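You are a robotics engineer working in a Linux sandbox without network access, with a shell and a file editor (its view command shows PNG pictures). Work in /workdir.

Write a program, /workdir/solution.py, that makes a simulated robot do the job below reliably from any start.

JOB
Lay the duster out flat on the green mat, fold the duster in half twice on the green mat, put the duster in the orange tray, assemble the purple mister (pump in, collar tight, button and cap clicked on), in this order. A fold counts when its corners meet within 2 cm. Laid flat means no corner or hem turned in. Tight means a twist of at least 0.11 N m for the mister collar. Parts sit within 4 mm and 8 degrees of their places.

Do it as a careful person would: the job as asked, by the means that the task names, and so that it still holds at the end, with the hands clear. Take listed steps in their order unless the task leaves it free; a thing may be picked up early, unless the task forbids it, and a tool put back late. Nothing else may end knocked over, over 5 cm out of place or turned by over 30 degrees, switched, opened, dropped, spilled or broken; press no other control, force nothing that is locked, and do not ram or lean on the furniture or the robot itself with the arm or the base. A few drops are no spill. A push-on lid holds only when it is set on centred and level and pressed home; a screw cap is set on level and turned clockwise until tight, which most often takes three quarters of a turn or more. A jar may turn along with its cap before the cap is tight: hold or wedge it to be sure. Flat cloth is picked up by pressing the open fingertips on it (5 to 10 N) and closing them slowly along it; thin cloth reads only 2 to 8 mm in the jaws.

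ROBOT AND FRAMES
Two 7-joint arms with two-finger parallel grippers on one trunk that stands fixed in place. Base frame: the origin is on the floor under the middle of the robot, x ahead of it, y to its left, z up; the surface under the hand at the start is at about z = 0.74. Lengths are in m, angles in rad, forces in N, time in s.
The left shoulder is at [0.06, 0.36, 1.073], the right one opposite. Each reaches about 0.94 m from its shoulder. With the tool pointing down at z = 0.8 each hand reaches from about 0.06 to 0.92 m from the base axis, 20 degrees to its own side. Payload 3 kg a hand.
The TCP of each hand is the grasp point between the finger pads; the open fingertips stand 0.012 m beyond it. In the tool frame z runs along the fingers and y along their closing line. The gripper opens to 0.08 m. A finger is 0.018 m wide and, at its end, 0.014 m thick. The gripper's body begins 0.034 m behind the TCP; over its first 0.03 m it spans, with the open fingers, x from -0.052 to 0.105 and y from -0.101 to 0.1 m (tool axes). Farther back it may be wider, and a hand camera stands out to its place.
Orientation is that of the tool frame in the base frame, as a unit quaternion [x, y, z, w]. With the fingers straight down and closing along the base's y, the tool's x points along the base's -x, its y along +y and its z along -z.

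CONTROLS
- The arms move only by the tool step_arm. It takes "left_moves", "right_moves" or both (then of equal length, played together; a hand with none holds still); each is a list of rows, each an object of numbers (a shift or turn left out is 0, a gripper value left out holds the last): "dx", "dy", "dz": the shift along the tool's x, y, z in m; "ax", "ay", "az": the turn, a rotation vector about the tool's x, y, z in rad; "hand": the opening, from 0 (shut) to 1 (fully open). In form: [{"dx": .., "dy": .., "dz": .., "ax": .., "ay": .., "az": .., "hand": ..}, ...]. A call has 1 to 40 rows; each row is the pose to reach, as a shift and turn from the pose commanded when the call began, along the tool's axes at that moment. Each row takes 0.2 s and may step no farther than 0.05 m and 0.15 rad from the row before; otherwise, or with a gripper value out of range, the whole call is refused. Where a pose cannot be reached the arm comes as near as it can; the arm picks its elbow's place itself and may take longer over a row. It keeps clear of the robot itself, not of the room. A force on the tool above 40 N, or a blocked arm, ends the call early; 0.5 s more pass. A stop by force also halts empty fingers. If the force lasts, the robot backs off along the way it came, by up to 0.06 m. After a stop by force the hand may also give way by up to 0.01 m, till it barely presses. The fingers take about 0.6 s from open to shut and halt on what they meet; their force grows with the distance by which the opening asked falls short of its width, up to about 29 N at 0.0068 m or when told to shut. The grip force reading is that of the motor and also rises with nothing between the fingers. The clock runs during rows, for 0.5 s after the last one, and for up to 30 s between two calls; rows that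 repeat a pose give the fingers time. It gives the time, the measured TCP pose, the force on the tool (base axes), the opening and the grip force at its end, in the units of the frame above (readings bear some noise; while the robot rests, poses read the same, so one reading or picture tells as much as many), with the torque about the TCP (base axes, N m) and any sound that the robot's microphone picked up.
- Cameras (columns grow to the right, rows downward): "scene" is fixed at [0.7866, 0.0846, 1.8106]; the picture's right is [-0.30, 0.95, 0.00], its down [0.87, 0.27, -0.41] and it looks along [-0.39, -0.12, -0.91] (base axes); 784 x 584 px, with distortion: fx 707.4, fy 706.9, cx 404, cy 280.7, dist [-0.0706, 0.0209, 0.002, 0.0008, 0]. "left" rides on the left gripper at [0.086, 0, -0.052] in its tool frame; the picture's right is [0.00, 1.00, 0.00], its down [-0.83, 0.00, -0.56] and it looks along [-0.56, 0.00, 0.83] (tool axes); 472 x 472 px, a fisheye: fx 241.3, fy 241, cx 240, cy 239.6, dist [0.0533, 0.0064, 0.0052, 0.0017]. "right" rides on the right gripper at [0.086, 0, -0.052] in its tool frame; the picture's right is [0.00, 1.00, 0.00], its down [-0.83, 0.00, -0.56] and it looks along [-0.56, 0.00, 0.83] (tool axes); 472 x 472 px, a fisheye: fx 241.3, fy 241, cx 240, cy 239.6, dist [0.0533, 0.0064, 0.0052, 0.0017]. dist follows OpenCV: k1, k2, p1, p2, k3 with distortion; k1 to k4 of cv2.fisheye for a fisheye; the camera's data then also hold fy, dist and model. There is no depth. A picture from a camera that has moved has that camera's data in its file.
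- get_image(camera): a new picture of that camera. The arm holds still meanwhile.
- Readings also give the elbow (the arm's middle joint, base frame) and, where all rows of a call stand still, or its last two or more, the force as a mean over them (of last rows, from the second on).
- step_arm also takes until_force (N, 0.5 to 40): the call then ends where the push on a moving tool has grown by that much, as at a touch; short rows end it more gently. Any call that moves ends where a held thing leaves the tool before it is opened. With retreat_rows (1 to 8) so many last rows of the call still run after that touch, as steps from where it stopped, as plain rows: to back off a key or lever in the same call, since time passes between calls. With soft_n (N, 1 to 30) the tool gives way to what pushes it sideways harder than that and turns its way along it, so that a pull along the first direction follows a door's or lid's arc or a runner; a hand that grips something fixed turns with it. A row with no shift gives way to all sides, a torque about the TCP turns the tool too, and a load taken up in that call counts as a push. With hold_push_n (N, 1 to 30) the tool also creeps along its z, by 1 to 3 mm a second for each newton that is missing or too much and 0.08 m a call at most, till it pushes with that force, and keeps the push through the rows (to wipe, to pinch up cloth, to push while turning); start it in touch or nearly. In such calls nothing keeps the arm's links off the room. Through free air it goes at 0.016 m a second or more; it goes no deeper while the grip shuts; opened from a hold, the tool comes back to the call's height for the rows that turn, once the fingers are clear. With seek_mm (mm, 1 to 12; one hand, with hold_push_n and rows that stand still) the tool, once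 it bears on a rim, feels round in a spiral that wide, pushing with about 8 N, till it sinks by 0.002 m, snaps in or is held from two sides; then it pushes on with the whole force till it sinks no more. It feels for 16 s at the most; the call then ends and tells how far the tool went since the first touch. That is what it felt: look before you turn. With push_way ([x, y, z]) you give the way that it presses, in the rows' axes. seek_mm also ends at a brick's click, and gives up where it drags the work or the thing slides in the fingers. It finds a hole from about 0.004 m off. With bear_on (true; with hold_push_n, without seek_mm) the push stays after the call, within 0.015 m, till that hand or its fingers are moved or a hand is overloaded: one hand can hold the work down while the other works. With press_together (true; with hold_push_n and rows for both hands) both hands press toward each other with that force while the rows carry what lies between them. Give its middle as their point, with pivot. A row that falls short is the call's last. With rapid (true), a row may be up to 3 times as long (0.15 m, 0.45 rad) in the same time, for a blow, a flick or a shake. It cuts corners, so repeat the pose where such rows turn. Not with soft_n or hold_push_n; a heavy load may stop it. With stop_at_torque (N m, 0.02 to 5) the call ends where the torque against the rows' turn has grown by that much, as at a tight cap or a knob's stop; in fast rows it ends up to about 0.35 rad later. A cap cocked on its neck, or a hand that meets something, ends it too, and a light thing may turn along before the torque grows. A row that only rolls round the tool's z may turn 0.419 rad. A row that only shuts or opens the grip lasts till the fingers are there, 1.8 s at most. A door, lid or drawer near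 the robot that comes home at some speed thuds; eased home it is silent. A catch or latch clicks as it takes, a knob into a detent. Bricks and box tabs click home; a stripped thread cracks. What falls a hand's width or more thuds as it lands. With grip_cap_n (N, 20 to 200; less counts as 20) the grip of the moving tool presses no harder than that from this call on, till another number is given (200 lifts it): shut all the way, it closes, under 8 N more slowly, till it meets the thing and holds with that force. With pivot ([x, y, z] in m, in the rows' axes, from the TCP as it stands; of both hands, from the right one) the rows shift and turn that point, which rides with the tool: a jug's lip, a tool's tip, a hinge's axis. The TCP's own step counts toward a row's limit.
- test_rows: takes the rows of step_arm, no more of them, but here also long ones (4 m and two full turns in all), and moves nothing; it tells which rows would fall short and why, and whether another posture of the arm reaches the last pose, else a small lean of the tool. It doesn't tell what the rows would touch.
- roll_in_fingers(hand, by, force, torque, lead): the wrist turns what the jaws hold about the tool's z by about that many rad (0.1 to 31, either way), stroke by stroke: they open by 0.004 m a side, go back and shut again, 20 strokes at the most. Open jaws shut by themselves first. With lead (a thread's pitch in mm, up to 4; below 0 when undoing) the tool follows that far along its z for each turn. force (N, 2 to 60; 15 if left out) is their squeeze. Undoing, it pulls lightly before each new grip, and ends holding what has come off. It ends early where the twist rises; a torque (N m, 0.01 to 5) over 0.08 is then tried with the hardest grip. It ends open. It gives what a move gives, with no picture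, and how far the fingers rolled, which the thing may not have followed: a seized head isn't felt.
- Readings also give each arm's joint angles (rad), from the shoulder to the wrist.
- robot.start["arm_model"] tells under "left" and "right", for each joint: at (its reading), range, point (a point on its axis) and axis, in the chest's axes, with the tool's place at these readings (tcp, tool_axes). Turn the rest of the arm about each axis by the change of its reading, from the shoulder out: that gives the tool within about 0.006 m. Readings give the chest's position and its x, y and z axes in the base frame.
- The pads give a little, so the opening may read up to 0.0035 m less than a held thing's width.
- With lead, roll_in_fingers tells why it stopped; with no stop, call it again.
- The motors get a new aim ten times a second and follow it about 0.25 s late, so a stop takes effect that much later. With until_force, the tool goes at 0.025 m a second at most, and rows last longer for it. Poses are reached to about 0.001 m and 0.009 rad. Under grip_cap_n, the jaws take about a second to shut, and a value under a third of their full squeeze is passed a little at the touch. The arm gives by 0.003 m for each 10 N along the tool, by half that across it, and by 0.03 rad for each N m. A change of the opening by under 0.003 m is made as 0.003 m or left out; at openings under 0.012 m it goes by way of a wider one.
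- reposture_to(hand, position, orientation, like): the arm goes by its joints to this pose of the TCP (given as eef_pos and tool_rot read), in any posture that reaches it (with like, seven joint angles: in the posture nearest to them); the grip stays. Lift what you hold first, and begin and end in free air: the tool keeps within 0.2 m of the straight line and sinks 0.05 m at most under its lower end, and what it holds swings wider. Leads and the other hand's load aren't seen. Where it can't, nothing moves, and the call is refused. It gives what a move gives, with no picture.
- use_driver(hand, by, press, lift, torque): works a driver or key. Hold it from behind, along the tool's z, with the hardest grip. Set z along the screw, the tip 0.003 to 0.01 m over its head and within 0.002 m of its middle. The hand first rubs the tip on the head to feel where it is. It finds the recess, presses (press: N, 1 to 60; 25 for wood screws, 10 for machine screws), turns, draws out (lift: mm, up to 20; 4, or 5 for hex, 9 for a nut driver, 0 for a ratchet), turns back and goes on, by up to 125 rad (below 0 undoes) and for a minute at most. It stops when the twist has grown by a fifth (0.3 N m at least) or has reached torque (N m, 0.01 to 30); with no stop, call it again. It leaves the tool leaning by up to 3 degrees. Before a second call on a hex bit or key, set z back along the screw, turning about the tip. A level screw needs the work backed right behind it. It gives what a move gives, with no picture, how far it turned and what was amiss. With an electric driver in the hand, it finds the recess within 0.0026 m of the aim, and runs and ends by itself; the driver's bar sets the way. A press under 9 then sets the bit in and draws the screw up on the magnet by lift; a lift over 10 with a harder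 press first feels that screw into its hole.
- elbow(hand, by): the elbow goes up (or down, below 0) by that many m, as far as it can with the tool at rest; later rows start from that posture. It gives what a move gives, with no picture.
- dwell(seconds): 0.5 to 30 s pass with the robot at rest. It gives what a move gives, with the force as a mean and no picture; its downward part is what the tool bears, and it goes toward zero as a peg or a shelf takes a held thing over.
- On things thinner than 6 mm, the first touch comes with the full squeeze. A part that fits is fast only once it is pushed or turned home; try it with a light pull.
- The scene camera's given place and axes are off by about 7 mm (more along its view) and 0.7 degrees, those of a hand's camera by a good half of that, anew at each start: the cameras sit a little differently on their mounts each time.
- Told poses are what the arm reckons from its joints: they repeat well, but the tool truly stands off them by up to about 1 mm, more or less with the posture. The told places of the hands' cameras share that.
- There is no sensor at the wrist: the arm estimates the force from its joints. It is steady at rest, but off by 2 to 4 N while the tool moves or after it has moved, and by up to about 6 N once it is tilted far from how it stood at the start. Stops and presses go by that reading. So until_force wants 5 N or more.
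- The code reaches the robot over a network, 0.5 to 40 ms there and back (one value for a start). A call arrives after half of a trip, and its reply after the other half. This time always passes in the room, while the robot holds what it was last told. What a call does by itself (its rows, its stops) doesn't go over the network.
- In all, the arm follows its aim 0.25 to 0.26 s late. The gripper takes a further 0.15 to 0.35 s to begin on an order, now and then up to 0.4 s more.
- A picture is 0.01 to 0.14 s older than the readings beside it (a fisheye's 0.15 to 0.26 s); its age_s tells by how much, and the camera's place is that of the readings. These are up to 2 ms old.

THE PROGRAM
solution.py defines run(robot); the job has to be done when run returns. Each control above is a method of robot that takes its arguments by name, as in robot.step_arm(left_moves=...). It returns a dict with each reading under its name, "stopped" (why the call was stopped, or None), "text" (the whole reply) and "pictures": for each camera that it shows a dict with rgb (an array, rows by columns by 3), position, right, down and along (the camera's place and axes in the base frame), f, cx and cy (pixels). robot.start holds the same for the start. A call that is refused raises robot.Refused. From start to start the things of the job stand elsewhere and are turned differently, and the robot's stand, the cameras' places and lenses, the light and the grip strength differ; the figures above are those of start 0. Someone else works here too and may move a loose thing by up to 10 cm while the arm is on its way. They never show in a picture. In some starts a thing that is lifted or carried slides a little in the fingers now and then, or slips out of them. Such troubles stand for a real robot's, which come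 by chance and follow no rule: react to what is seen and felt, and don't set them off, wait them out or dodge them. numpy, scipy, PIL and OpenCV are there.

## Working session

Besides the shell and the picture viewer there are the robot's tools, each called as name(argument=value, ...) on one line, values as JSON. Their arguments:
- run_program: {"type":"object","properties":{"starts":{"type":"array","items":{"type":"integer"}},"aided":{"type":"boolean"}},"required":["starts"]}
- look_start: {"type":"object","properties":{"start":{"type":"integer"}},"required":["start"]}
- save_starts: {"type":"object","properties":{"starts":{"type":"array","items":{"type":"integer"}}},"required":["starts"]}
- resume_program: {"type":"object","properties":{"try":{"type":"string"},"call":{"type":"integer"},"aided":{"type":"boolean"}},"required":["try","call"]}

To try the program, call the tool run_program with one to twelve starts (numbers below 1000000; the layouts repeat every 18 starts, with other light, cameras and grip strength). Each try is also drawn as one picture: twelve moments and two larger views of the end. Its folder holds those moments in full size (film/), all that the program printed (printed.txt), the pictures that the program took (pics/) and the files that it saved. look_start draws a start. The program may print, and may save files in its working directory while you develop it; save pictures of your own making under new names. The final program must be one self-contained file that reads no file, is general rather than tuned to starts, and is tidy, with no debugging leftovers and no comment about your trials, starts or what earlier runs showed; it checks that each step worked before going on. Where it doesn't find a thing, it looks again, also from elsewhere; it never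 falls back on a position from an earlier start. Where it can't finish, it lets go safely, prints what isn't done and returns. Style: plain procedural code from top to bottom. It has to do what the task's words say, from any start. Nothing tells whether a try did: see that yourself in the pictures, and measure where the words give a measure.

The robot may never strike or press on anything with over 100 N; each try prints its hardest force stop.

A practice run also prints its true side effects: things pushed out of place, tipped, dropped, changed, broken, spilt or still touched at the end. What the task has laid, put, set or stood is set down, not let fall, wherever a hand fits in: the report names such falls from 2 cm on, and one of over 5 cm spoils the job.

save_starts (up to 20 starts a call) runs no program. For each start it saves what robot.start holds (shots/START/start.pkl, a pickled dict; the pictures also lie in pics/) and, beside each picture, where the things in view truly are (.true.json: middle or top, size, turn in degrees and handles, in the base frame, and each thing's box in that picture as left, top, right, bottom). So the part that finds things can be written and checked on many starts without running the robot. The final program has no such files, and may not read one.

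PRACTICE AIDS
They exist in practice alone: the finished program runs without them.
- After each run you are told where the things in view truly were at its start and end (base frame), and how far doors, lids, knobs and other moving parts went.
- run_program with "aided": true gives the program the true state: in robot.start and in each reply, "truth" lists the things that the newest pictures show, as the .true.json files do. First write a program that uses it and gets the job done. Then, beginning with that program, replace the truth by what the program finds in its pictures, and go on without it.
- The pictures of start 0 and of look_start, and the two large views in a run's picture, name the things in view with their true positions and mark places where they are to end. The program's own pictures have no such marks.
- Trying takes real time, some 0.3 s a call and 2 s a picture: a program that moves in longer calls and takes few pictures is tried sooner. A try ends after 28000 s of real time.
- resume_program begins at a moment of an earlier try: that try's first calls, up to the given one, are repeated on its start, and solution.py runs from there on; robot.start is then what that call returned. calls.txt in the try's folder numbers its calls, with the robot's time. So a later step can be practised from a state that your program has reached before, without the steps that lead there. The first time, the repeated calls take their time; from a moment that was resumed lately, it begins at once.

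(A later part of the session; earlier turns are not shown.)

View /workdir/v/m0.png

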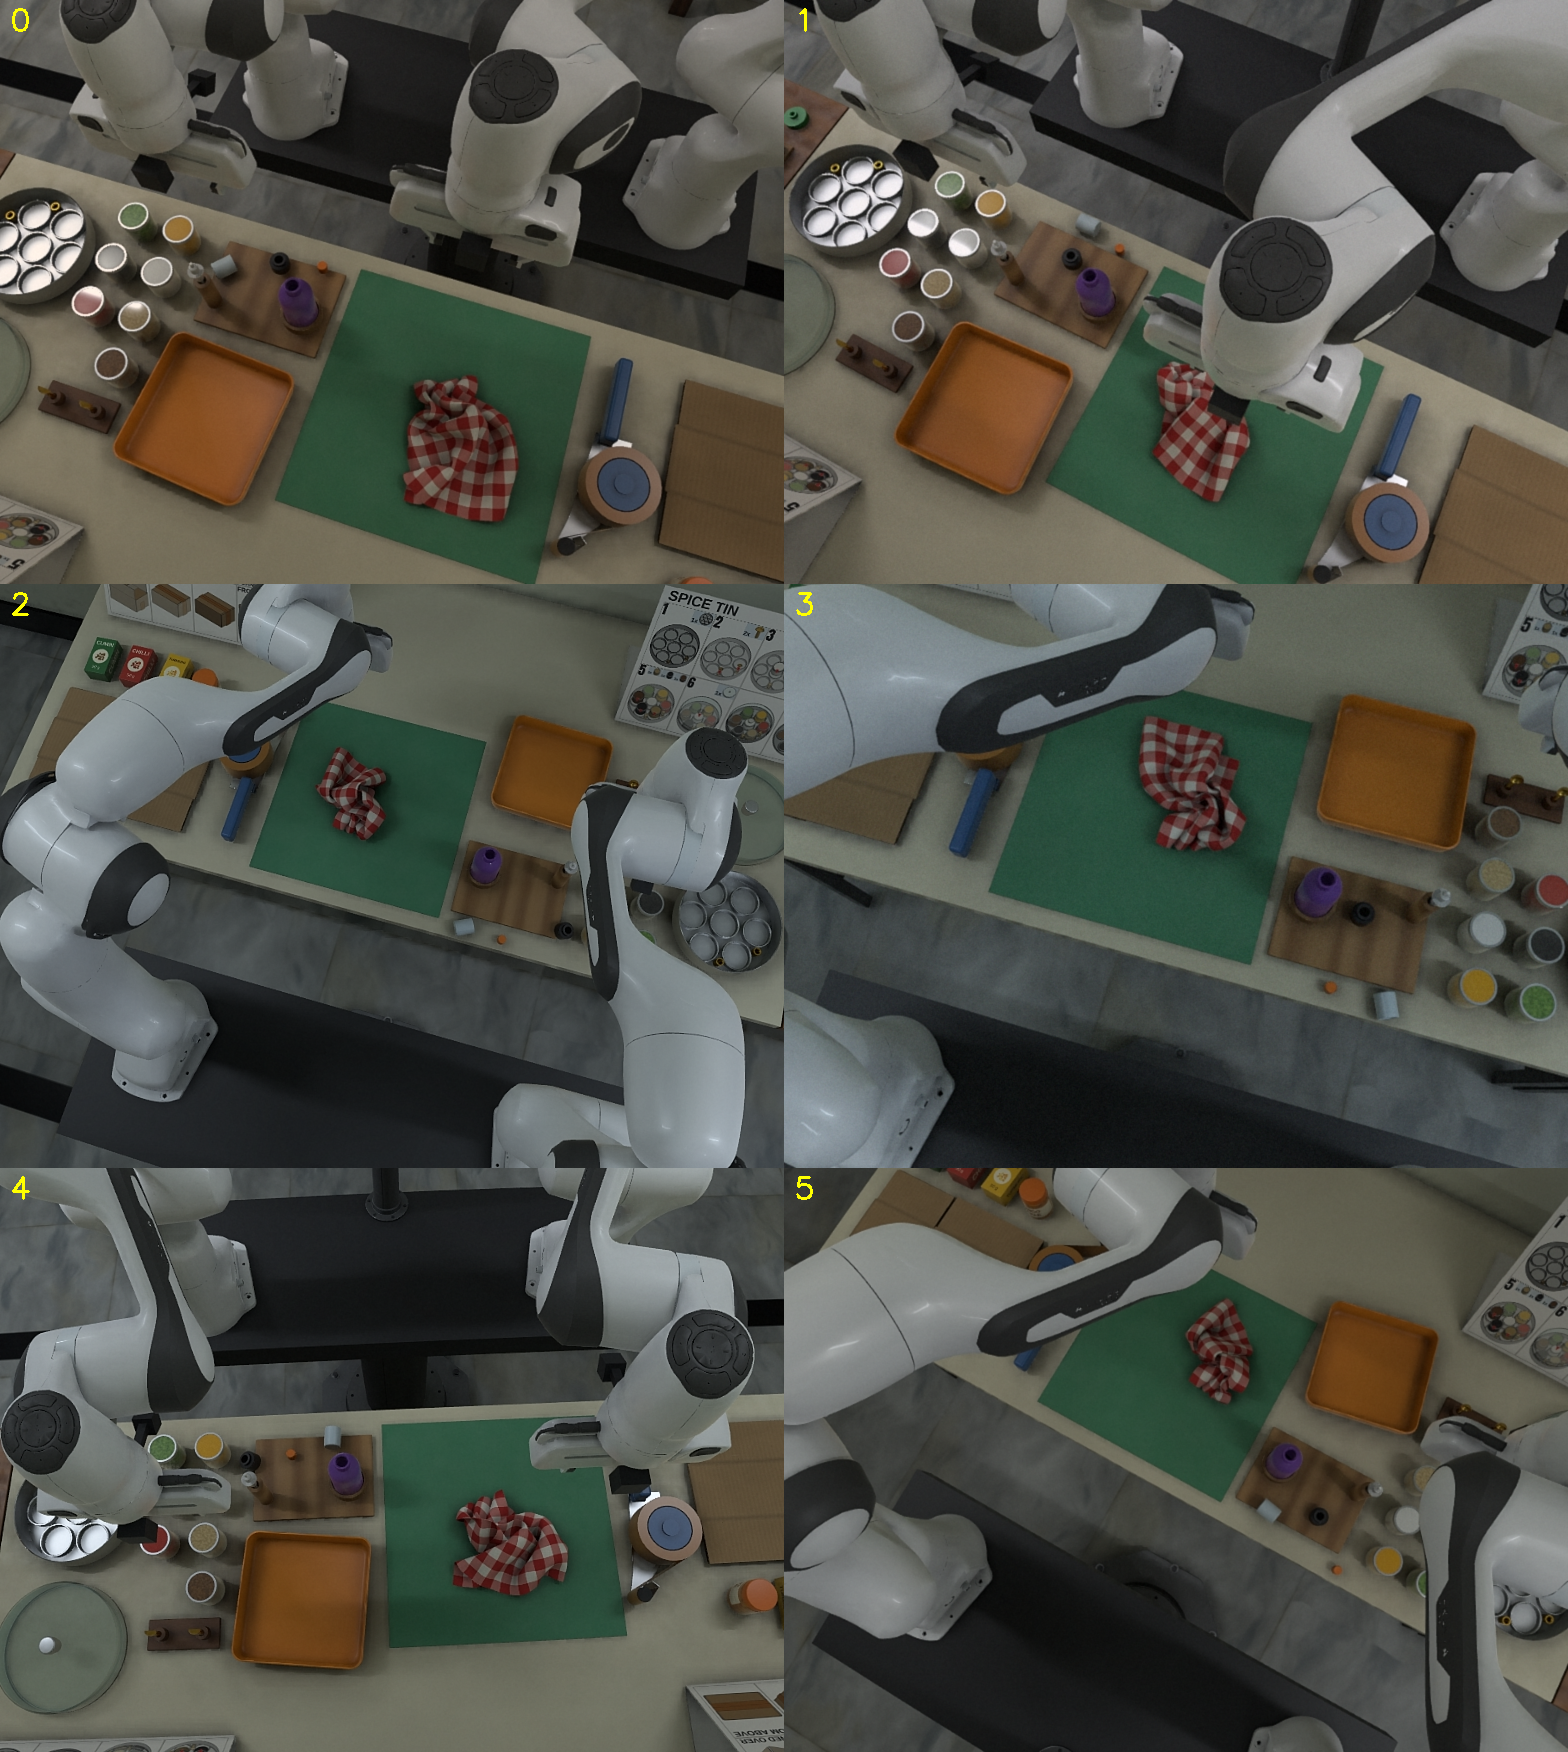

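View /workdir/v/m1.png

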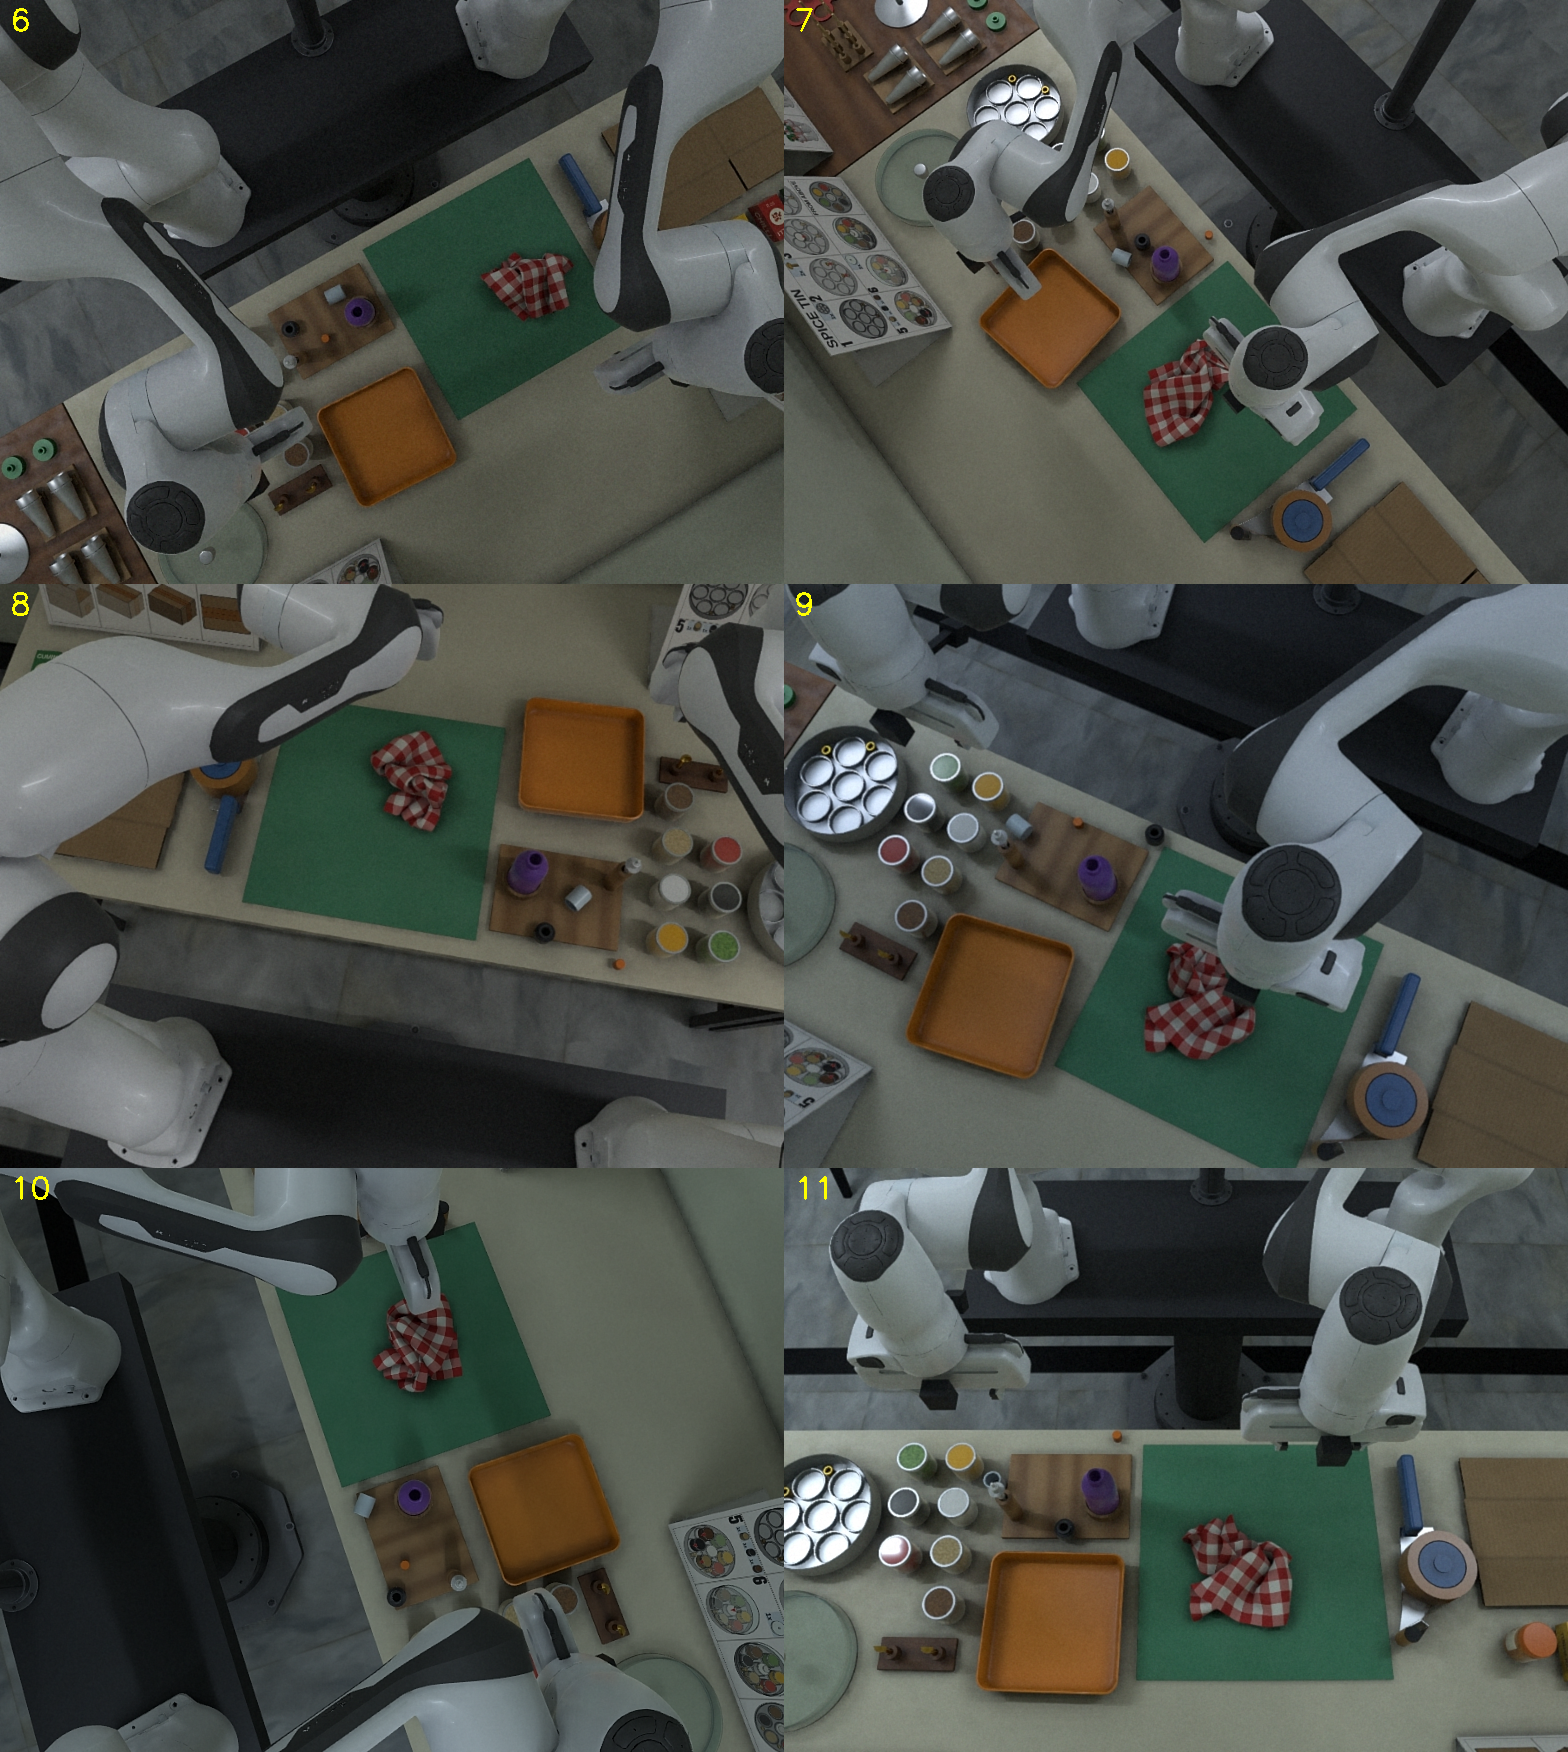

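View /workdir/v/m2.png

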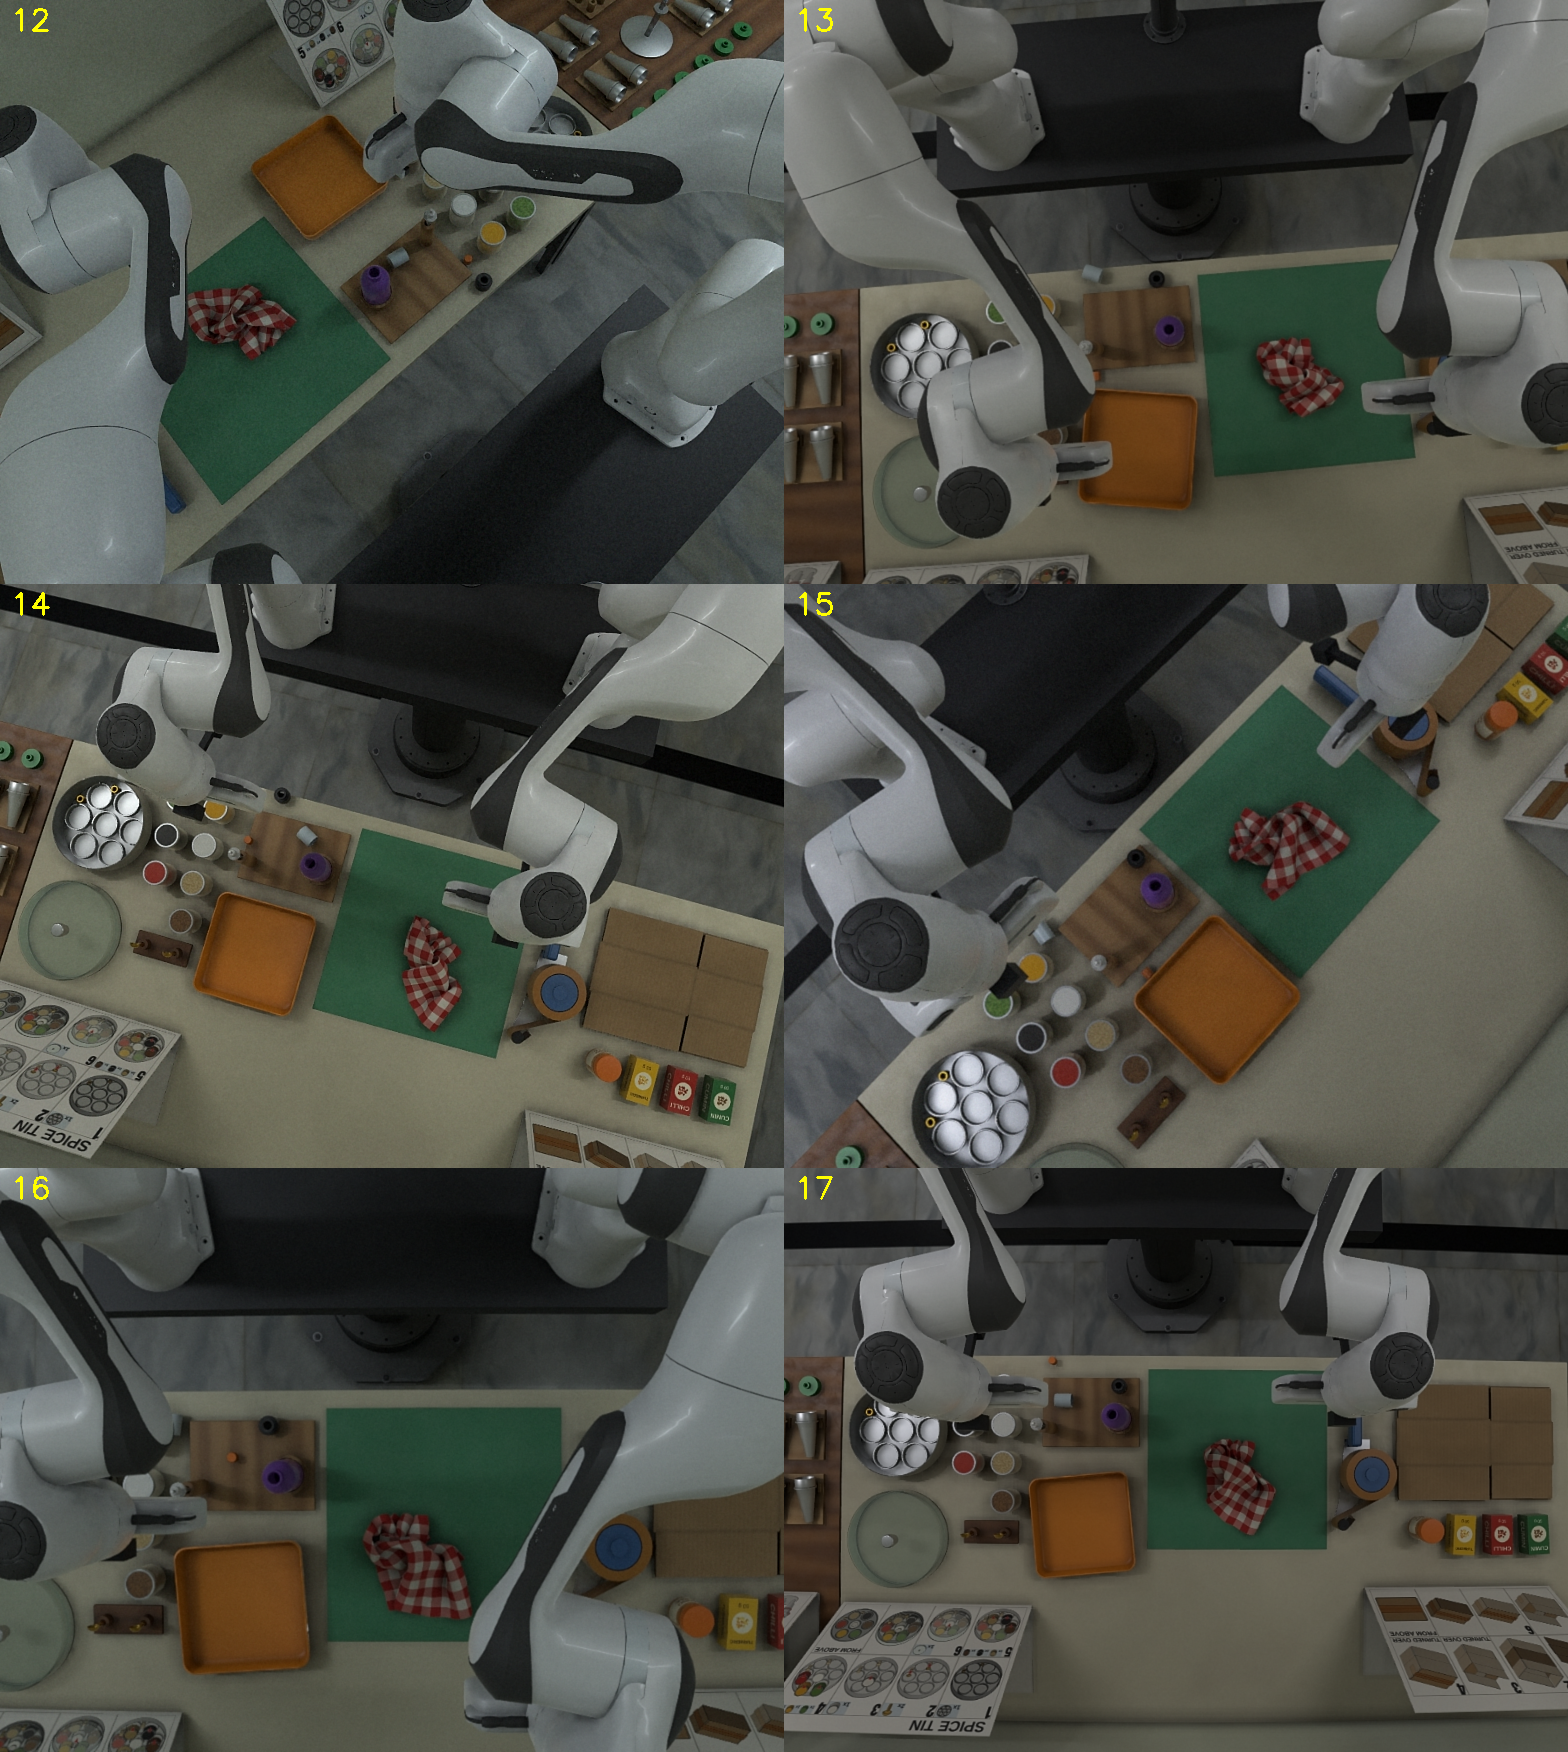

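```bash
cd /workdir; python3 -c "
import json,pickle
for i in range(18):
    t=json.load(open(f'shots/{i}/pics/000_scene.true.json'))['things']
    d=pickle.load(open(f'shots/{i}/start.pkl','rb'))
    print('---',i,d['left_eef_pos'],d['right_eef_pos'],d['chest position'],d['pictures']['scene']['position'])
    for x in t:
        if 'pot' in x['name']: continue
        if x['name']=='duster': print('  duster',x['centre'],x['lies_open'],x['top_z'])
        elif any(k in x['name'] for k in ['mister','spray','mat','tray']): print('  ',x['name'],x.get('centre',x.get('top')),x.get('size'),x.get('yaw'),x.get('tilt',''))
" | head -120
```

```text
--- 0 [0.4067, 0.0569, 1.0859] [0.4152, -0.3122, 1.0718] [-0.0001, -0.0001, 1.0728] [0.7866 0.0846 1.8106]
  duster [0.553, 0.104, 0.759] 0.32 0.8
   green mat [0.525, 0.068, 0.743] [0.39, 0.39] 90.0 
   duster tray [0.64, -0.265, 0.744] [0.196, 0.196] -94.0 
   mister pump [0.459, -0.335, 0.817] [0.024, 0.024, 0.138] -90.0 2
   mister collar [0.368, -0.254, 0.76] [0.032, 0.032, 0.025] -96.0 0
   spray button [0.353, -0.185, 0.756] [0.016, 0.016, 0.017] -23.0 0
   mister cap [0.404, -0.337, 0.762] [0.029, 0.029, 0.035] -43.0 90
   mister bottle [0.44, -0.188, 0.81] [0.052, 0.052, 0.125] -90.0 0
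   mister board [0.425, -0.25, 0.786] [0.21, 0.15, 0.093] -90.0 0
--- 1 [0.5527, 0.0884, 1.139] [0.4606, -0.3199, 1.1216] [0.0, 0.0001, 1.0731] [0.7358 0.1166 1.8306]
  duster [0.534, 0.03, 0.761] 0.23 0.804
   green mat [0.525, 0.068, 0.743] [0.39, 0.39] 90.0 
   duster tray [0.663, -0.26, 0.744] [0.196, 0.196] -87.0 
   mister pump [0.459, -0.335, 0.817] [0.024, 0.024, 0.138] -90.0 2
   mister collar [0.392, -0.265, 0.76] [0.032, 0.032, 0.025] -23.0 0
   spray button [0.339, -0.205, 0.748] [0.016, 0.016, 0.017] -176.0 0
   mister cap [0.324, -0.273, 0.754] [0.029, 0.029, 0.035] 90.0 90
   mister bottle [0.44, -0.188, 0.81] [0.052, 0.052, 0.125] -90.0 0
   mister board [0.425, -0.25, 0.786] [0.21, 0.15, 0.093] -90.0 0
--- 2 [0.6594, 0.1925, 1.1047] [0.4875, -0.3315, 1.1426] [0.0001, 0.0002, 1.0728] [ 0.058  -0.0945  2.1579]
  duster [0.567, 0.147, 0.767] 0.21 0.824
   green mat [0.575, 0.118, 0.743] [0.39, 0.39] 90.0 
   duster tray [0.727, -0.222, 0.744] [0.196, 0.196] -92.0 
   mister pump [0.509, -0.285, 0.817] [0.024, 0.024, 0.138] -90.0 2
   mister collar [0.417, -0.316, 0.757] [0.032, 0.032, 0.025] -159.0 21
   spray button [0.37, -0.204, 0.748] [0.016, 0.016, 0.017] 92.0 0
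   mister cap [0.373, -0.128, 0.754] [0.029, 0.029, 0.035] 116.0 90
   mister bottle [0.49, -0.138, 0.81] [0.052, 0.052, 0.125] -90.0 0
   mister board [0.475, -0.2, 0.786] [0.21, 0.15, 0.093] -90.0 0
--- 3 [0.5893, 0.1271, 1.0616] [0.5606, -0.3436, 1.1179] [-0.0, -0.0001, 1.073] [ 0.1483 -0.0265  1.7928]
  duster [0.55, 0.068, 0.763] 0.29 0.803
   green mat [0.525, 0.118, 0.743] [0.39, 0.39] 90.0 
   duster tray [0.664, -0.215, 0.744] [0.196, 0.196] -89.0 
   mister pump [0.459, -0.285, 0.817] [0.024, 0.024, 0.138] -90.0 2
   mister collar [0.439, -0.21, 0.76] [0.032, 0.032, 0.025] 63.0 0
   spray button [0.328, -0.19, 0.748] [0.016, 0.016, 0.017] 148.0 0
   mister cap [0.324, -0.269, 0.755] [0.029, 0.029, 0.035] 111.0 90
   mister bottle [0.44, -0.138, 0.81] [0.052, 0.052, 0.125] -90.0 0
--- 4 [0.5307, 0.2501, 1.1011] [0.5517, -0.299, 1.0517] [-0.0, -0.0, 1.073] [0.7512 0.0045 1.8099]
  duster [0.556, 0.173, 0.759] 0.27 0.802
   green mat [0.525, 0.168, 0.743] [0.39, 0.39] 90.0 
   duster tray [0.637, -0.164, 0.744] [0.196, 0.196] -96.0 
   mister pump [0.459, -0.235, 0.817] [0.024, 0.024, 0.138] -90.0 2
   mister collar [0.393, -0.263, 0.758] [0.032, 0.032, 0.025] -137.0 26
   spray button [0.385, -0.188, 0.756] [0.016, 0.016, 0.017] -134.0 0
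   mister cap [0.359, -0.114, 0.762] [0.029, 0.029, 0.035] -37.0 90
--- 5 [0.6295, 0.1933, 1.1147] [0.5169, -0.2911, 1.1353] [-0.0001, 0.0002, 1.073] [ 0.2728 -0.0185  1.8435]
  duster [0.615, 0.101, 0.766] 0.2 0.817
   green mat [0.575, 0.168, 0.743] [0.39, 0.39] 90.0 
   duster tray [0.732, -0.153, 0.744] [0.196, 0.196] -79.0 
   mister pump [0.509, -0.235, 0.817] [0.024, 0.024, 0.138] -90.0 2
   mister collar [0.44, -0.191, 0.76] [0.032, 0.032, 0.025] -100.0 0
   spray button [0.373, -0.264, 0.748] [0.016, 0.016, 0.017] -21.0 0
   mister cap [0.406, -0.108, 0.762] [0.029, 0.029, 0.035] -100.0 90
   mister bottle [0.49, -0.088, 0.81] [0.052, 0.052, 0.125] -90.0 0
   mister board [0.475, -0.15, 0.786] [0.21, 0.15, 0.093] -90.0 0
--- 6 [0.6367, 0.1587, 1.0889] [0.4889, -0.3938, 1.0905] [0.0, 0.0002, 1.073] [ 0.4453 -0.121   1.874 ]
  duster [0.496, 0.126, 0.764] 0.19 0.797
   green mat [0.475, 0.068, 0.743] [0.39, 0.39] 90.0 
   duster tray [0.623, -0.262, 0.744] [0.196, 0.196] -93.0 
   mister pump [0.409, -0.335, 0.817] [0.024, 0.024, 0.138] -90.0 2
   mister collar [0.35, -0.326, 0.76] [0.032, 0.032, 0.025] -174.0 0
   spray button [0.4, -0.274, 0.756] [0.016, 0.016, 0.017] 136.0 0
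   mister cap [0.334, -0.216, 0.762] [0.029, 0.029, 0.035] 87.0 90
   mister bottle [0.39, -0.188, 0.81] [0.052, 0.052, 0.125] -90.0 0
--- 7 [0.5035, 0.2591, 1.1197] [0.6694, -0.1615, 1.0552] [0.0003, 0.0002, 1.0729] [0.6461 0.2843 2.1859]
  duster [0.544, 0.169, 0.76] 0.26 0.801
   green mat [0.525, 0.218, 0.743] [0.39, 0.39] 90.0 
   duster tray [0.679, -0.107, 0.744] [0.196, 0.196] -81.0 
   mister pump [0.459, -0.185, 0.817] [0.024, 0.024, 0.138] -90.0 2
   mister collar [0.441, -0.114, 0.76] [0.032, 0.032, 0.025] -69.0 0
   spray button [0.326, -0.041, 0.748] [0.016, 0.016, 0.017] -82.0 0
   mister cap [0.494, -0.114, 0.762] [0.029, 0.029, 0.035] -152.0 90
   orange tray [0.679, -0.107, 0.757] [0.21, 0.21, 0.035] -81.0 0
   mister bottle [0.44, -0.038, 0.81] [0.052, 0.052, 0.125] -90.0 0
--- 8 [0.6016, 0.1448, 1.0841] [0.5661, -0.3029, 1.1226] [0.0, -0.0001, 1.0729] [ 1.1170e-01 -2.0000e-04  1.8338e+00]
  duster [0.582, 0.064, 0.765] 0.2 0.819
   green mat [0.525, 0.118, 0.743] [0.39, 0.39] 90.0 
   duster tray [0.671, -0.213, 0.744] [0.196, 0.196] -87.0 
   mister pump [0.459, -0.285, 0.817] [0.024, 0.024, 0.138] -90.0 2
   mister collar [0.357, -0.182, 0.76] [0.032, 0.032, 0.025] -15.0 0
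   spray button [0.328, -0.308, 0.748] [0.016, 0.016, 0.017] -17.0 0
   mister cap [0.422, -0.229, 0.762] [0.029, 0.029, 0.035] -38.0 90
   mister bottle [0.44, -0.138, 0.81] [0.052, 0.052, 0.125] -90.0 0
   orange tray [0.671, -0.213, 0.757] [0.21, 0.21, 0.035] -87.0 0
--- 9 [0.6169, 0.1273, 1.1014] [0.5186, -0.3372, 1.1025] [0.0, 0.0001, 1.0729] [0.7688 0.1112 1.862 ]
  duster [0.632, 0.084, 0.76] 0.24 0.802
   green mat [0.625, 0.118, 0.743] [0.39, 0.39] 90.0 
   duster tray [0.766, -0.209, 0.744] [0.196, 0.196] -81.0 
   mister pump [0.559, -0.285, 0.817] [0.024, 0.024, 0.138] -90.0 2
   mister collar [0.422, -0.099, 0.752] [0.032, 0.032, 0.025] 136.0 0
   spray button [0.459, -0.221, 0.756] [0.016, 0.016, 0.017] 178.0 0
   mister cap [0.508, -0.305, 0.762] [0.029, 0.029, 0.035] -110.0 90
   mister bottle [0.54, -0.138, 0.81] [0.052, 0.052, 0.125] -90.0 0
   mister board [0.525, -0.2, 0.786] [0.21, 0.15, 0.093] -90.0 0
--- 10 [0.6133, 0.1941, 1.0903] [0.6035, -0.3419, 1.1312] [0.0001, -0.0001, 1.0732] [ 0.4967 -0.1456  1.8482]
  duster [0.635, 0.169, 0.762] 0.24 0.794
   green mat [0.625, 0.168, 0.743] [0.39, 0.39] 90.0 
   duster tray [0.742, -0.175, 0.744] [0.196, 0.196] -91.0 
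   mister pump [0.559, -0.235, 0.817] [0.024, 0.024, 0.138] -90.0 2
   mister collar [0.459, -0.232, 0.76] [0.032, 0.032, 0.025] 168.0 0
   spray button [0.49, -0.187, 0.756] [0.016, 0.016, 0.017] 165.0 0
   mister cap [0.458, -0.07, 0.762] [0.029, 0.029, 0.035] -25.0 90
--- 11 [0.5656, 0.1127, 1.0519] [0.4885, -0.3439, 1.0409] [-0.0001, -0.0001, 1.0731] [ 0.9016 -0.0384  1.7781]
  duster [0.647, 0.026, 0.759] 0.26 0.798
   green mat [0.625, 0.068, 0.743] [0.39, 0.39] 90.0 
   duster tray [0.736, -0.254, 0.744] [0.196, 0.196] -91.0 
   mister pump [0.559, -0.335, 0.817] [0.024, 0.024, 0.138] -90.0 2
   mister collar [0.589, -0.248, 0.76] [0.032, 0.032, 0.025] 13.0 0
   spray button [0.418, -0.172, 0.748] [0.016, 0.016, 0.017] -174.0 0
   mister cap [0.508, -0.373, 0.757] [0.029, 0.029, 0.035] -98.0 180
   mister bottle [0.54, -0.188, 0.81] [0.052, 0.052, 0.125] -90.0 0
   mister board [0.525, -0.25, 0.786] [0.21, 0.15, 0.093] -90.0 0
--- 12 [0.6749, 0.1843, 1.0956] [0.5085, -0.2149, 1.1089] [0.0, 0.0, 1.073] [0.1901 0.1154 1.8599]
  duster [0.616, 0.135, 0.764] 0.23 0.813
   green mat [0.575, 0.168, 0.743] [0.39, 0.39] 90.0 
   duster tray [0.755, -0.164, 0.744] [0.196, 0.196] -93.0 
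   mister pump [0.509, -0.235, 0.817] [0.024, 0.024, 0.138] -90.0 2
   mister collar [0.373, -0.257, 0.752] [0.032, 0.032, 0.025] 34.0 0Exception ignored on flushing sys.stdout:
BrokenPipeError: [Errno 32] Broken pipe
```

```bash
cd /workdir; python3 -c "
import json,pickle,numpy as np
for i in range(18):
    T={}
    for c in ['scene','left','right']:
        for x in json.load(open(f'shots/{i}/pics/000_{c}.true.json'))['things']: T[x['name']]=x
    b=np.array(T['mister bottle']['centre'])
    s=f'{i:2d} bottle {b[:2]} mat {T[\"green mat\"][\"top\"][:2]} tray {T[\"duster tray\"][\"top\"][:2]} {T[\"duster tray\"][\"yaw\"]}'
    for n in ['mister collar','spray button','mister cap']:
        x=T[n]; s+=f' | {n[7:10]} {np.round(np.array(x[\"centre\"][:2])-b[:2],3)} z{x[\"centre\"][2]} y{x[\"yaw\"]:.0f} t{x[\"tilt\"]}'
    print(s)
print(sorted(T))
for k,v in T.items(): print(v)
"
python3 -c "
import cv2,json,numpy as np
ims=[]
for i in [0,2,3,4,11,9]:
    im=cv2.imread(f'/workdir/shots/{i}/pics/000_scene.png')
    T={x['name']:x for x in json.load(open(f'/workdir/shots/{i}/pics/000_scene.true.json'))['things']}
    b=T['mister bottle']['box']; p=T['mister pump']['box']
    cx=(b[0]+b[2]+p[0]+p[2])//4; cy=(b[1]+b[3]+p[1]+p[3])//4
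    c=cv2.getRectSubPix(im,(180,150),(cx,cy)); ims.append(np.clip(cv2.resize(c,None,fx=3,fy=3,interpolation=cv2.INTER_CUBIC)*1.5,0,255).astype(np.uint8))
cv2.imwrite('/workdir/v/z.png',np.vstack([np.hstack(ims[:3]),np.hstack(ims[3:])]))
"
```

```text
 0 bottle [ 0.44  -0.188] mat [0.525, 0.068] tray [0.64, -0.265] -94.0 | col [-0.072 -0.066] z0.76 y-96 t0 | utt [-0.087  0.003] z0.756 y-23 t0 | cap [-0.036 -0.149] z0.762 y-43 t90
 1 bottle [ 0.44  -0.188] mat [0.525, 0.068] tray [0.663, -0.26] -87.0 | col [-0.048 -0.077] z0.76 y-23 t0 | utt [-0.101 -0.017] z0.748 y-176 t0 | cap [-0.116 -0.085] z0.754 y90 t90
 2 bottle [ 0.49  -0.138] mat [0.575, 0.118] tray [0.727, -0.222] -92.0 | col [-0.073 -0.178] z0.757 y-159 t21 | utt [-0.12  -0.066] z0.748 y92 t0 | cap [-0.117  0.01 ] z0.754 y116 t90
 3 bottle [ 0.44  -0.138] mat [0.525, 0.118] tray [0.664, -0.215] -89.0 | col [-0.001 -0.072] z0.76 y63 t0 | utt [-0.112 -0.052] z0.748 y148 t0 | cap [-0.116 -0.131] z0.755 y111 t90Traceback (most recent call last):
  File "<string>", line 7, in <module>
    b=np.array(T['mister bottle']['centre'])
               ~^^^^^^^^^^^^^^^^^
KeyError: 'mister bottle'
Traceback (most recent call last):
  File "<string>", line 7, in <module>
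    b=T['mister bottle']['box']; p=T['mister pump']['box']
      ~^^^^^^^^^^^^^^^^^
KeyError: 'mister bottle'
```

View /workdir/v/z.png

```text
The path /workdir/v/z.png does not exist. Please provide a valid path.
```

```bash
cd /workdir; python3 -c "
import json,pickle,numpy as np
A={}
for i in range(18):
    T={}
    for c in ['scene','left','right']:
        for x in json.load(open(f'shots/{i}/pics/000_{c}.true.json'))['things']: T[x['name']]=x; A[x['name']]=x
    b=np.array(T['mister pump']['centre'])+[-.019,.147,0]
    s=f'{i:2d} bottle {b[:2]} mat {T[\"green mat\"][\"top\"][:2]} tray {T[\"duster tray\"][\"top\"][:2]} {T[\"duster tray\"][\"yaw\"]}'
    for n in ['mister collar','spray button','mister cap']:
        x=T[n]; s+=f' | {n[7:10]} {np.round(np.array(x[\"centre\"][:2])-b[:2],3)} z{x[\"centre\"][2]} y{x[\"yaw\"]:.0f} t{x[\"tilt\"]}'
    print(s)
for k,v in A.items(): print(v)
"
python3 -c "
import cv2,json,numpy as np
ims=[]
for i in [0,2,3,4,11,9]:
    im=cv2.imread(f'/workdir/shots/{i}/pics/000_scene.png')
    T={x['name']:x for x in json.load(open(f'/workdir/shots/{i}/pics/000_scene.true.json'))['things']}
    b=T['spray button']['box']; p=T['mister pump']['box']
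    cx=(b[0]+b[2]+p[0]+p[2])//4; cy=(b[1]+b[3]+p[1]+p[3])//4
    c=cv2.getRectSubPix(im,(180,150),(cx,cy)); ims.append(np.clip(cv2.resize(c,None,fx=3,fy=3,interpolation=cv2.INTER_CUBIC)*1.5,0,255).astype(np.uint8))
cv2.imwrite('/workdir/v/z.png',np.vstack([np.hstack(ims[:3]),np.hstack(ims[3:])]))
"
```

```text
 0 bottle [ 0.44  -0.188] mat [0.525, 0.068] tray [0.64, -0.265] -94.0 | col [-0.072 -0.066] z0.76 y-96 t0 | utt [-0.087  0.003] z0.756 y-23 t0 | cap [-0.036 -0.149] z0.762 y-43 t90
 1 bottle [ 0.44  -0.188] mat [0.525, 0.068] tray [0.663, -0.26] -87.0 | col [-0.048 -0.077] z0.76 y-23 t0 | utt [-0.101 -0.017] z0.748 y-176 t0 | cap [-0.116 -0.085] z0.754 y90 t90
 2 bottle [ 0.49  -0.138] mat [0.575, 0.118] tray [0.727, -0.222] -92.0 | col [-0.073 -0.178] z0.757 y-159 t21 | utt [-0.12  -0.066] z0.748 y92 t0 | cap [-0.117  0.01 ] z0.754 y116 t90
 3 bottle [ 0.44  -0.138] mat [0.525, 0.118] tray [0.664, -0.215] -89.0 | col [-0.001 -0.072] z0.76 y63 t0 | utt [-0.112 -0.052] z0.748 y148 t0 | cap [-0.116 -0.131] z0.755 y111 t90
 4 bottle [ 0.44  -0.088] mat [0.525, 0.168] tray [0.637, -0.164] -96.0 | col [-0.047 -0.175] z0.758 y-137 t26 | utt [-0.055 -0.1  ] z0.756 y-134 t0 | cap [-0.081 -0.026] z0.762 y-37 t90
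 5 bottle [ 0.49  -0.088] mat [0.575, 0.168] tray [0.732, -0.153] -79.0 | col [-0.05  -0.103] z0.76 y-100 t0 | utt [-0.117 -0.176] z0.748 y-21 t0 | cap [-0.084 -0.02 ] z0.762 y-100 t90
 6 bottle [ 0.39  -0.188] mat [0.475, 0.068] tray [0.623, -0.262] -93.0 | col [-0.04  -0.138] z0.76 y-174 t0 | utt [ 0.01  -0.086] z0.756 y136 t0 | cap [-0.056 -0.028] z0.762 y87 t90
 7 bottle [ 0.44  -0.038] mat [0.525, 0.218] tray [0.679, -0.107] -81.0 | col [ 0.001 -0.076] z0.76 y-69 t0 | utt [-0.114 -0.003] z0.748 y-82 t0 | cap [ 0.054 -0.076] z0.762 y-152 t90
 8 bottle [ 0.44  -0.138] mat [0.525, 0.118] tray [0.671, -0.213] -87.0 | col [-0.083 -0.044] z0.76 y-15 t0 | utt [-0.112 -0.17 ] z0.748 y-17 t0 | cap [-0.018 -0.091] z0.762 y-38 t90
 9 bottle [ 0.54  -0.138] mat [0.625, 0.118] tray [0.766, -0.209] -81.0 | col [-0.118  0.039] z0.752 y136 t0 | utt [-0.081 -0.083] z0.756 y178 t0 | cap [-0.032 -0.167] z0.762 y-110 t90
10 bottle [ 0.54  -0.088] mat [0.625, 0.168] tray [0.742, -0.175] -91.0 | col [-0.081 -0.144] z0.76 y168 t0 | utt [-0.05  -0.099] z0.756 y165 t0 | cap [-0.082  0.018] z0.762 y-25 t90
11 bottle [ 0.54  -0.188] mat [0.625, 0.068] tray [0.736, -0.254] -91.0 | col [ 0.049 -0.06 ] z0.76 y13 t0 | utt [-0.122  0.016] z0.748 y-174 t0 | cap [-0.032 -0.185] z0.757 y-98 t180
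12 bottle [ 0.49  -0.088] mat [0.575, 0.168] tray [0.755, -0.164] -93.0 | col [-0.117 -0.169] z0.752 y34 t0 | utt [-0.063 -0.179] z0.748 y54 t0 | cap [ 0.026 -0.076] z0.762 y81 t90
13 bottle [ 0.49  -0.038] mat [0.575, 0.218] tray [0.701, -0.115] -99.0 | col [-0.106 -0.019] z0.752 y-127 t0 | utt [ 0.072 -0.149] z0.748 y91 t90 | cap [-0.127 -0.143] z0.754 y67 t90
14 bottle [ 0.59  -0.138] mat [0.675, 0.118] tray [0.789, -0.217] -90.0 | col [-0.132 -0.122] z0.752 y-27 t0 | utt [-0.021 -0.162] z0.756 y-96 t0 | cap [-0.06  -0.043] z0.762 y-118 t90
15 bottle [ 0.49  -0.238] mat [0.575, 0.018] tray [0.685, -0.3] -90.0 | col [-0.073  0.018] z0.76 y165 t0 | utt [ 0.08  -0.113] z0.748 y91 t90 | cap [-0.102 -0.189] z0.755 y-100 t90
16 bottle [ 0.44  -0.138] mat [0.525, 0.118] tray [0.657, -0.213] -86.0 | col [-0.081 -0.031] z0.76 y-74 t0 | utt [-0.029 -0.092] z0.756 y-62 t0 | cap [-0.084 -0.194] z0.755 y-98 t90
17 bottle [ 0.59  -0.088] mat [0.675, 0.168] tray [0.814, -0.162] -84.0 | col [-0.07  0.  ] z0.76 y137 t0 | utt [-0.126 -0.146] z0.748 y146 t0 | cap [-0.039 -0.118] z0.762 y-91 t90
{'name': 'duster', 'centre': [0.712, 0.16, 0.763], 'corners': [[0.639, 0.204, 0.752], [0.654, 0.098, 0.764], [0.801, 0.13, 0.744], [0.835, 0.204, 0.746]], 'top_z': 0.807, 'own_corners': [[0.653, 0.123, 0.744], [0.639, 0.204, 0.752], [0.807, 0.166, 0.744], [0.764, 0.104, 0.744]], 'lies_open': 0.25, 'box': [392, 181, 453, 266]}
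{'name': 'green mat', 'top': [0.675, 0.168, 0.743], 'size': [0.39, 0.39], 'yaw': 90.0}
{'name': 'duster tray', 'top': [0.814, -0.162, 0.744], 'size': [0.196, 0.196], 'yaw': -84.0}
{'name': 'mister pump', 'centre': [0.609, -0.235, 0.817], 'size': [0.024, 0.024, 0.138], 'yaw': -90.0, 'tilt': 2, 'foot_top_z': [0.748, 0.886], 'box': [235, 171, 256, 192]}
{'name': 'mister collar', 'centre': [0.52, -0.088, 0.76], 'size': [0.032, 0.032, 0.025], 'yaw': 137.0, 'tilt': 0, 'foot_top_z': [0.748, 0.773], 'box': [328, 98, 355, 123]}
{'name': 'spray button', 'centre': [0.464, -0.234, 0.748], 'size': [0.016, 0.016, 0.017], 'yaw': 146.0, 'tilt': 0, 'foot_top_z': [0.74, 0.757], 'box': [241, 61, 253, 73]}
{'name': 'mister cap', 'centre': [0.551, -0.206, 0.762], 'size': [0.029, 0.029, 0.035], 'yaw': -91.0, 'tilt': 90, 'foot_top_z': [0.748, 0.777], 'box': [253, 115, 278, 135]}
{'name': 'mister bottle', 'centre': [0.59, -0.088, 0.81], 'size': [0.052, 0.052, 0.125], 'yaw': -90.0, 'tilt': 0, 'foot_top_z': [0.748, 0.873], 'box': [320, 137, 375, 188]}
{'name': 'turmeric pot', 'centre': [0.525, -0.325, 0.767], 'size': [0.05, 0.05, 0.054], 'yaw': 90.0, 'tilt': 0, 'foot_top_z': [0.74, 0.794], 'box': [160, 90, 205, 130]}
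{'name': 'salt pot', 'centre': [0.605, -0.325, 0.767], 'size': [0.05, 0.05, 0.054], 'yaw': 90.0, 'tilt': 0, 'foot_top_z': [0.74, 0.794], 'box': [167, 141, 206, 181]}
{'name': 'mister board', 'centre': [0.575, -0.15, 0.786], 'size': [0.21, 0.15, 0.093], 'yaw': -90.0, 'tilt': 0, 'foot_top_z': [0.74, 0.833], 'box': [232, 90, 373, 187]}
{'name': 'coriander pot', 'centre': [0.685, -0.325, 0.767], 'size': [0.05, 0.05, 0.054], 'yaw': 90.0, 'tilt': 0, 'foot_top_z': [0.74, 0.794], 'box': [174, 186, 209, 225]}
{'name': 'cardamom pot', 'centre': [0.525, -0.407, 0.767], 'size': [0.05, 0.05, 0.054], 'yaw': 90.0, 'tilt': 0, 'foot_top_z': [0.74, 0.794], 'box': [107, 94, 156, 135]}
{'name': 'pepper pot', 'centre': [0.605, -0.407, 0.767], 'size': [0.05, 0.05, 0.054], 'yaw': 90.0, 'tilt': 0, 'foot_top_z': [0.74, 0.794], 'box': [117, 143, 160, 183]}
{'name': 'chilli pot', 'centre': [0.685, -0.407, 0.767], 'size': [0.05, 0.05, 0.054], 'yaw': 90.0, 'tilt': 0, 'foot_top_z': [0.74, 0.794], 'box': [129, 186, 165, 226]}
{'name': 'cumin pot', 'centre': [0.615, -0.375, 0.767], 'size': [0.05, 0.05, 0.054], 'yaw': 90.0, 'tilt': 0, 'foot_top_z': [0.74, 0.794], 'box': [161, 224, 196, 266]}
{'name': 'blue tape gun', 'centre': [0.668, 0.434, 0.769], 'size': [0.307, 0.125, 0.058], 'yaw': 0.0, 'tilt': 0, 'foot_top_z': [0.74, 0.798], 'handles': [[0.575, 0.416, 0.769]], 'box': [454, 131, 539, 269]}
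{'name': 'spice spoon', 'centre': [0.736, -0.35, 0.779], 'size': [0.02, 0.008, 0.062], 'yaw': -90.0, 'tilt': 0, 'foot_top_z': [0.748, 0.81], 'box': [142, 201, 158, 217]}
{'name': 'spoon rest', 'centre': [0.735, -0.315, 0.753], 'size': [0.12, 0.05, 0.026], 'yaw': -90.0, 'tilt': 0, 'foot_top_z': [0.74, 0.766], 'box': [142, 180, 218, 212]}
{'name': 'orange tray', 'centre': [0.701, -0.115, 0.757], 'size': [0.21, 0.21, 0.035], 'yaw': -99.0, 'tilt': 0, 'foot_top_z': [0.74, 0.775], 'box': [231, 97, 400, 249]}
```

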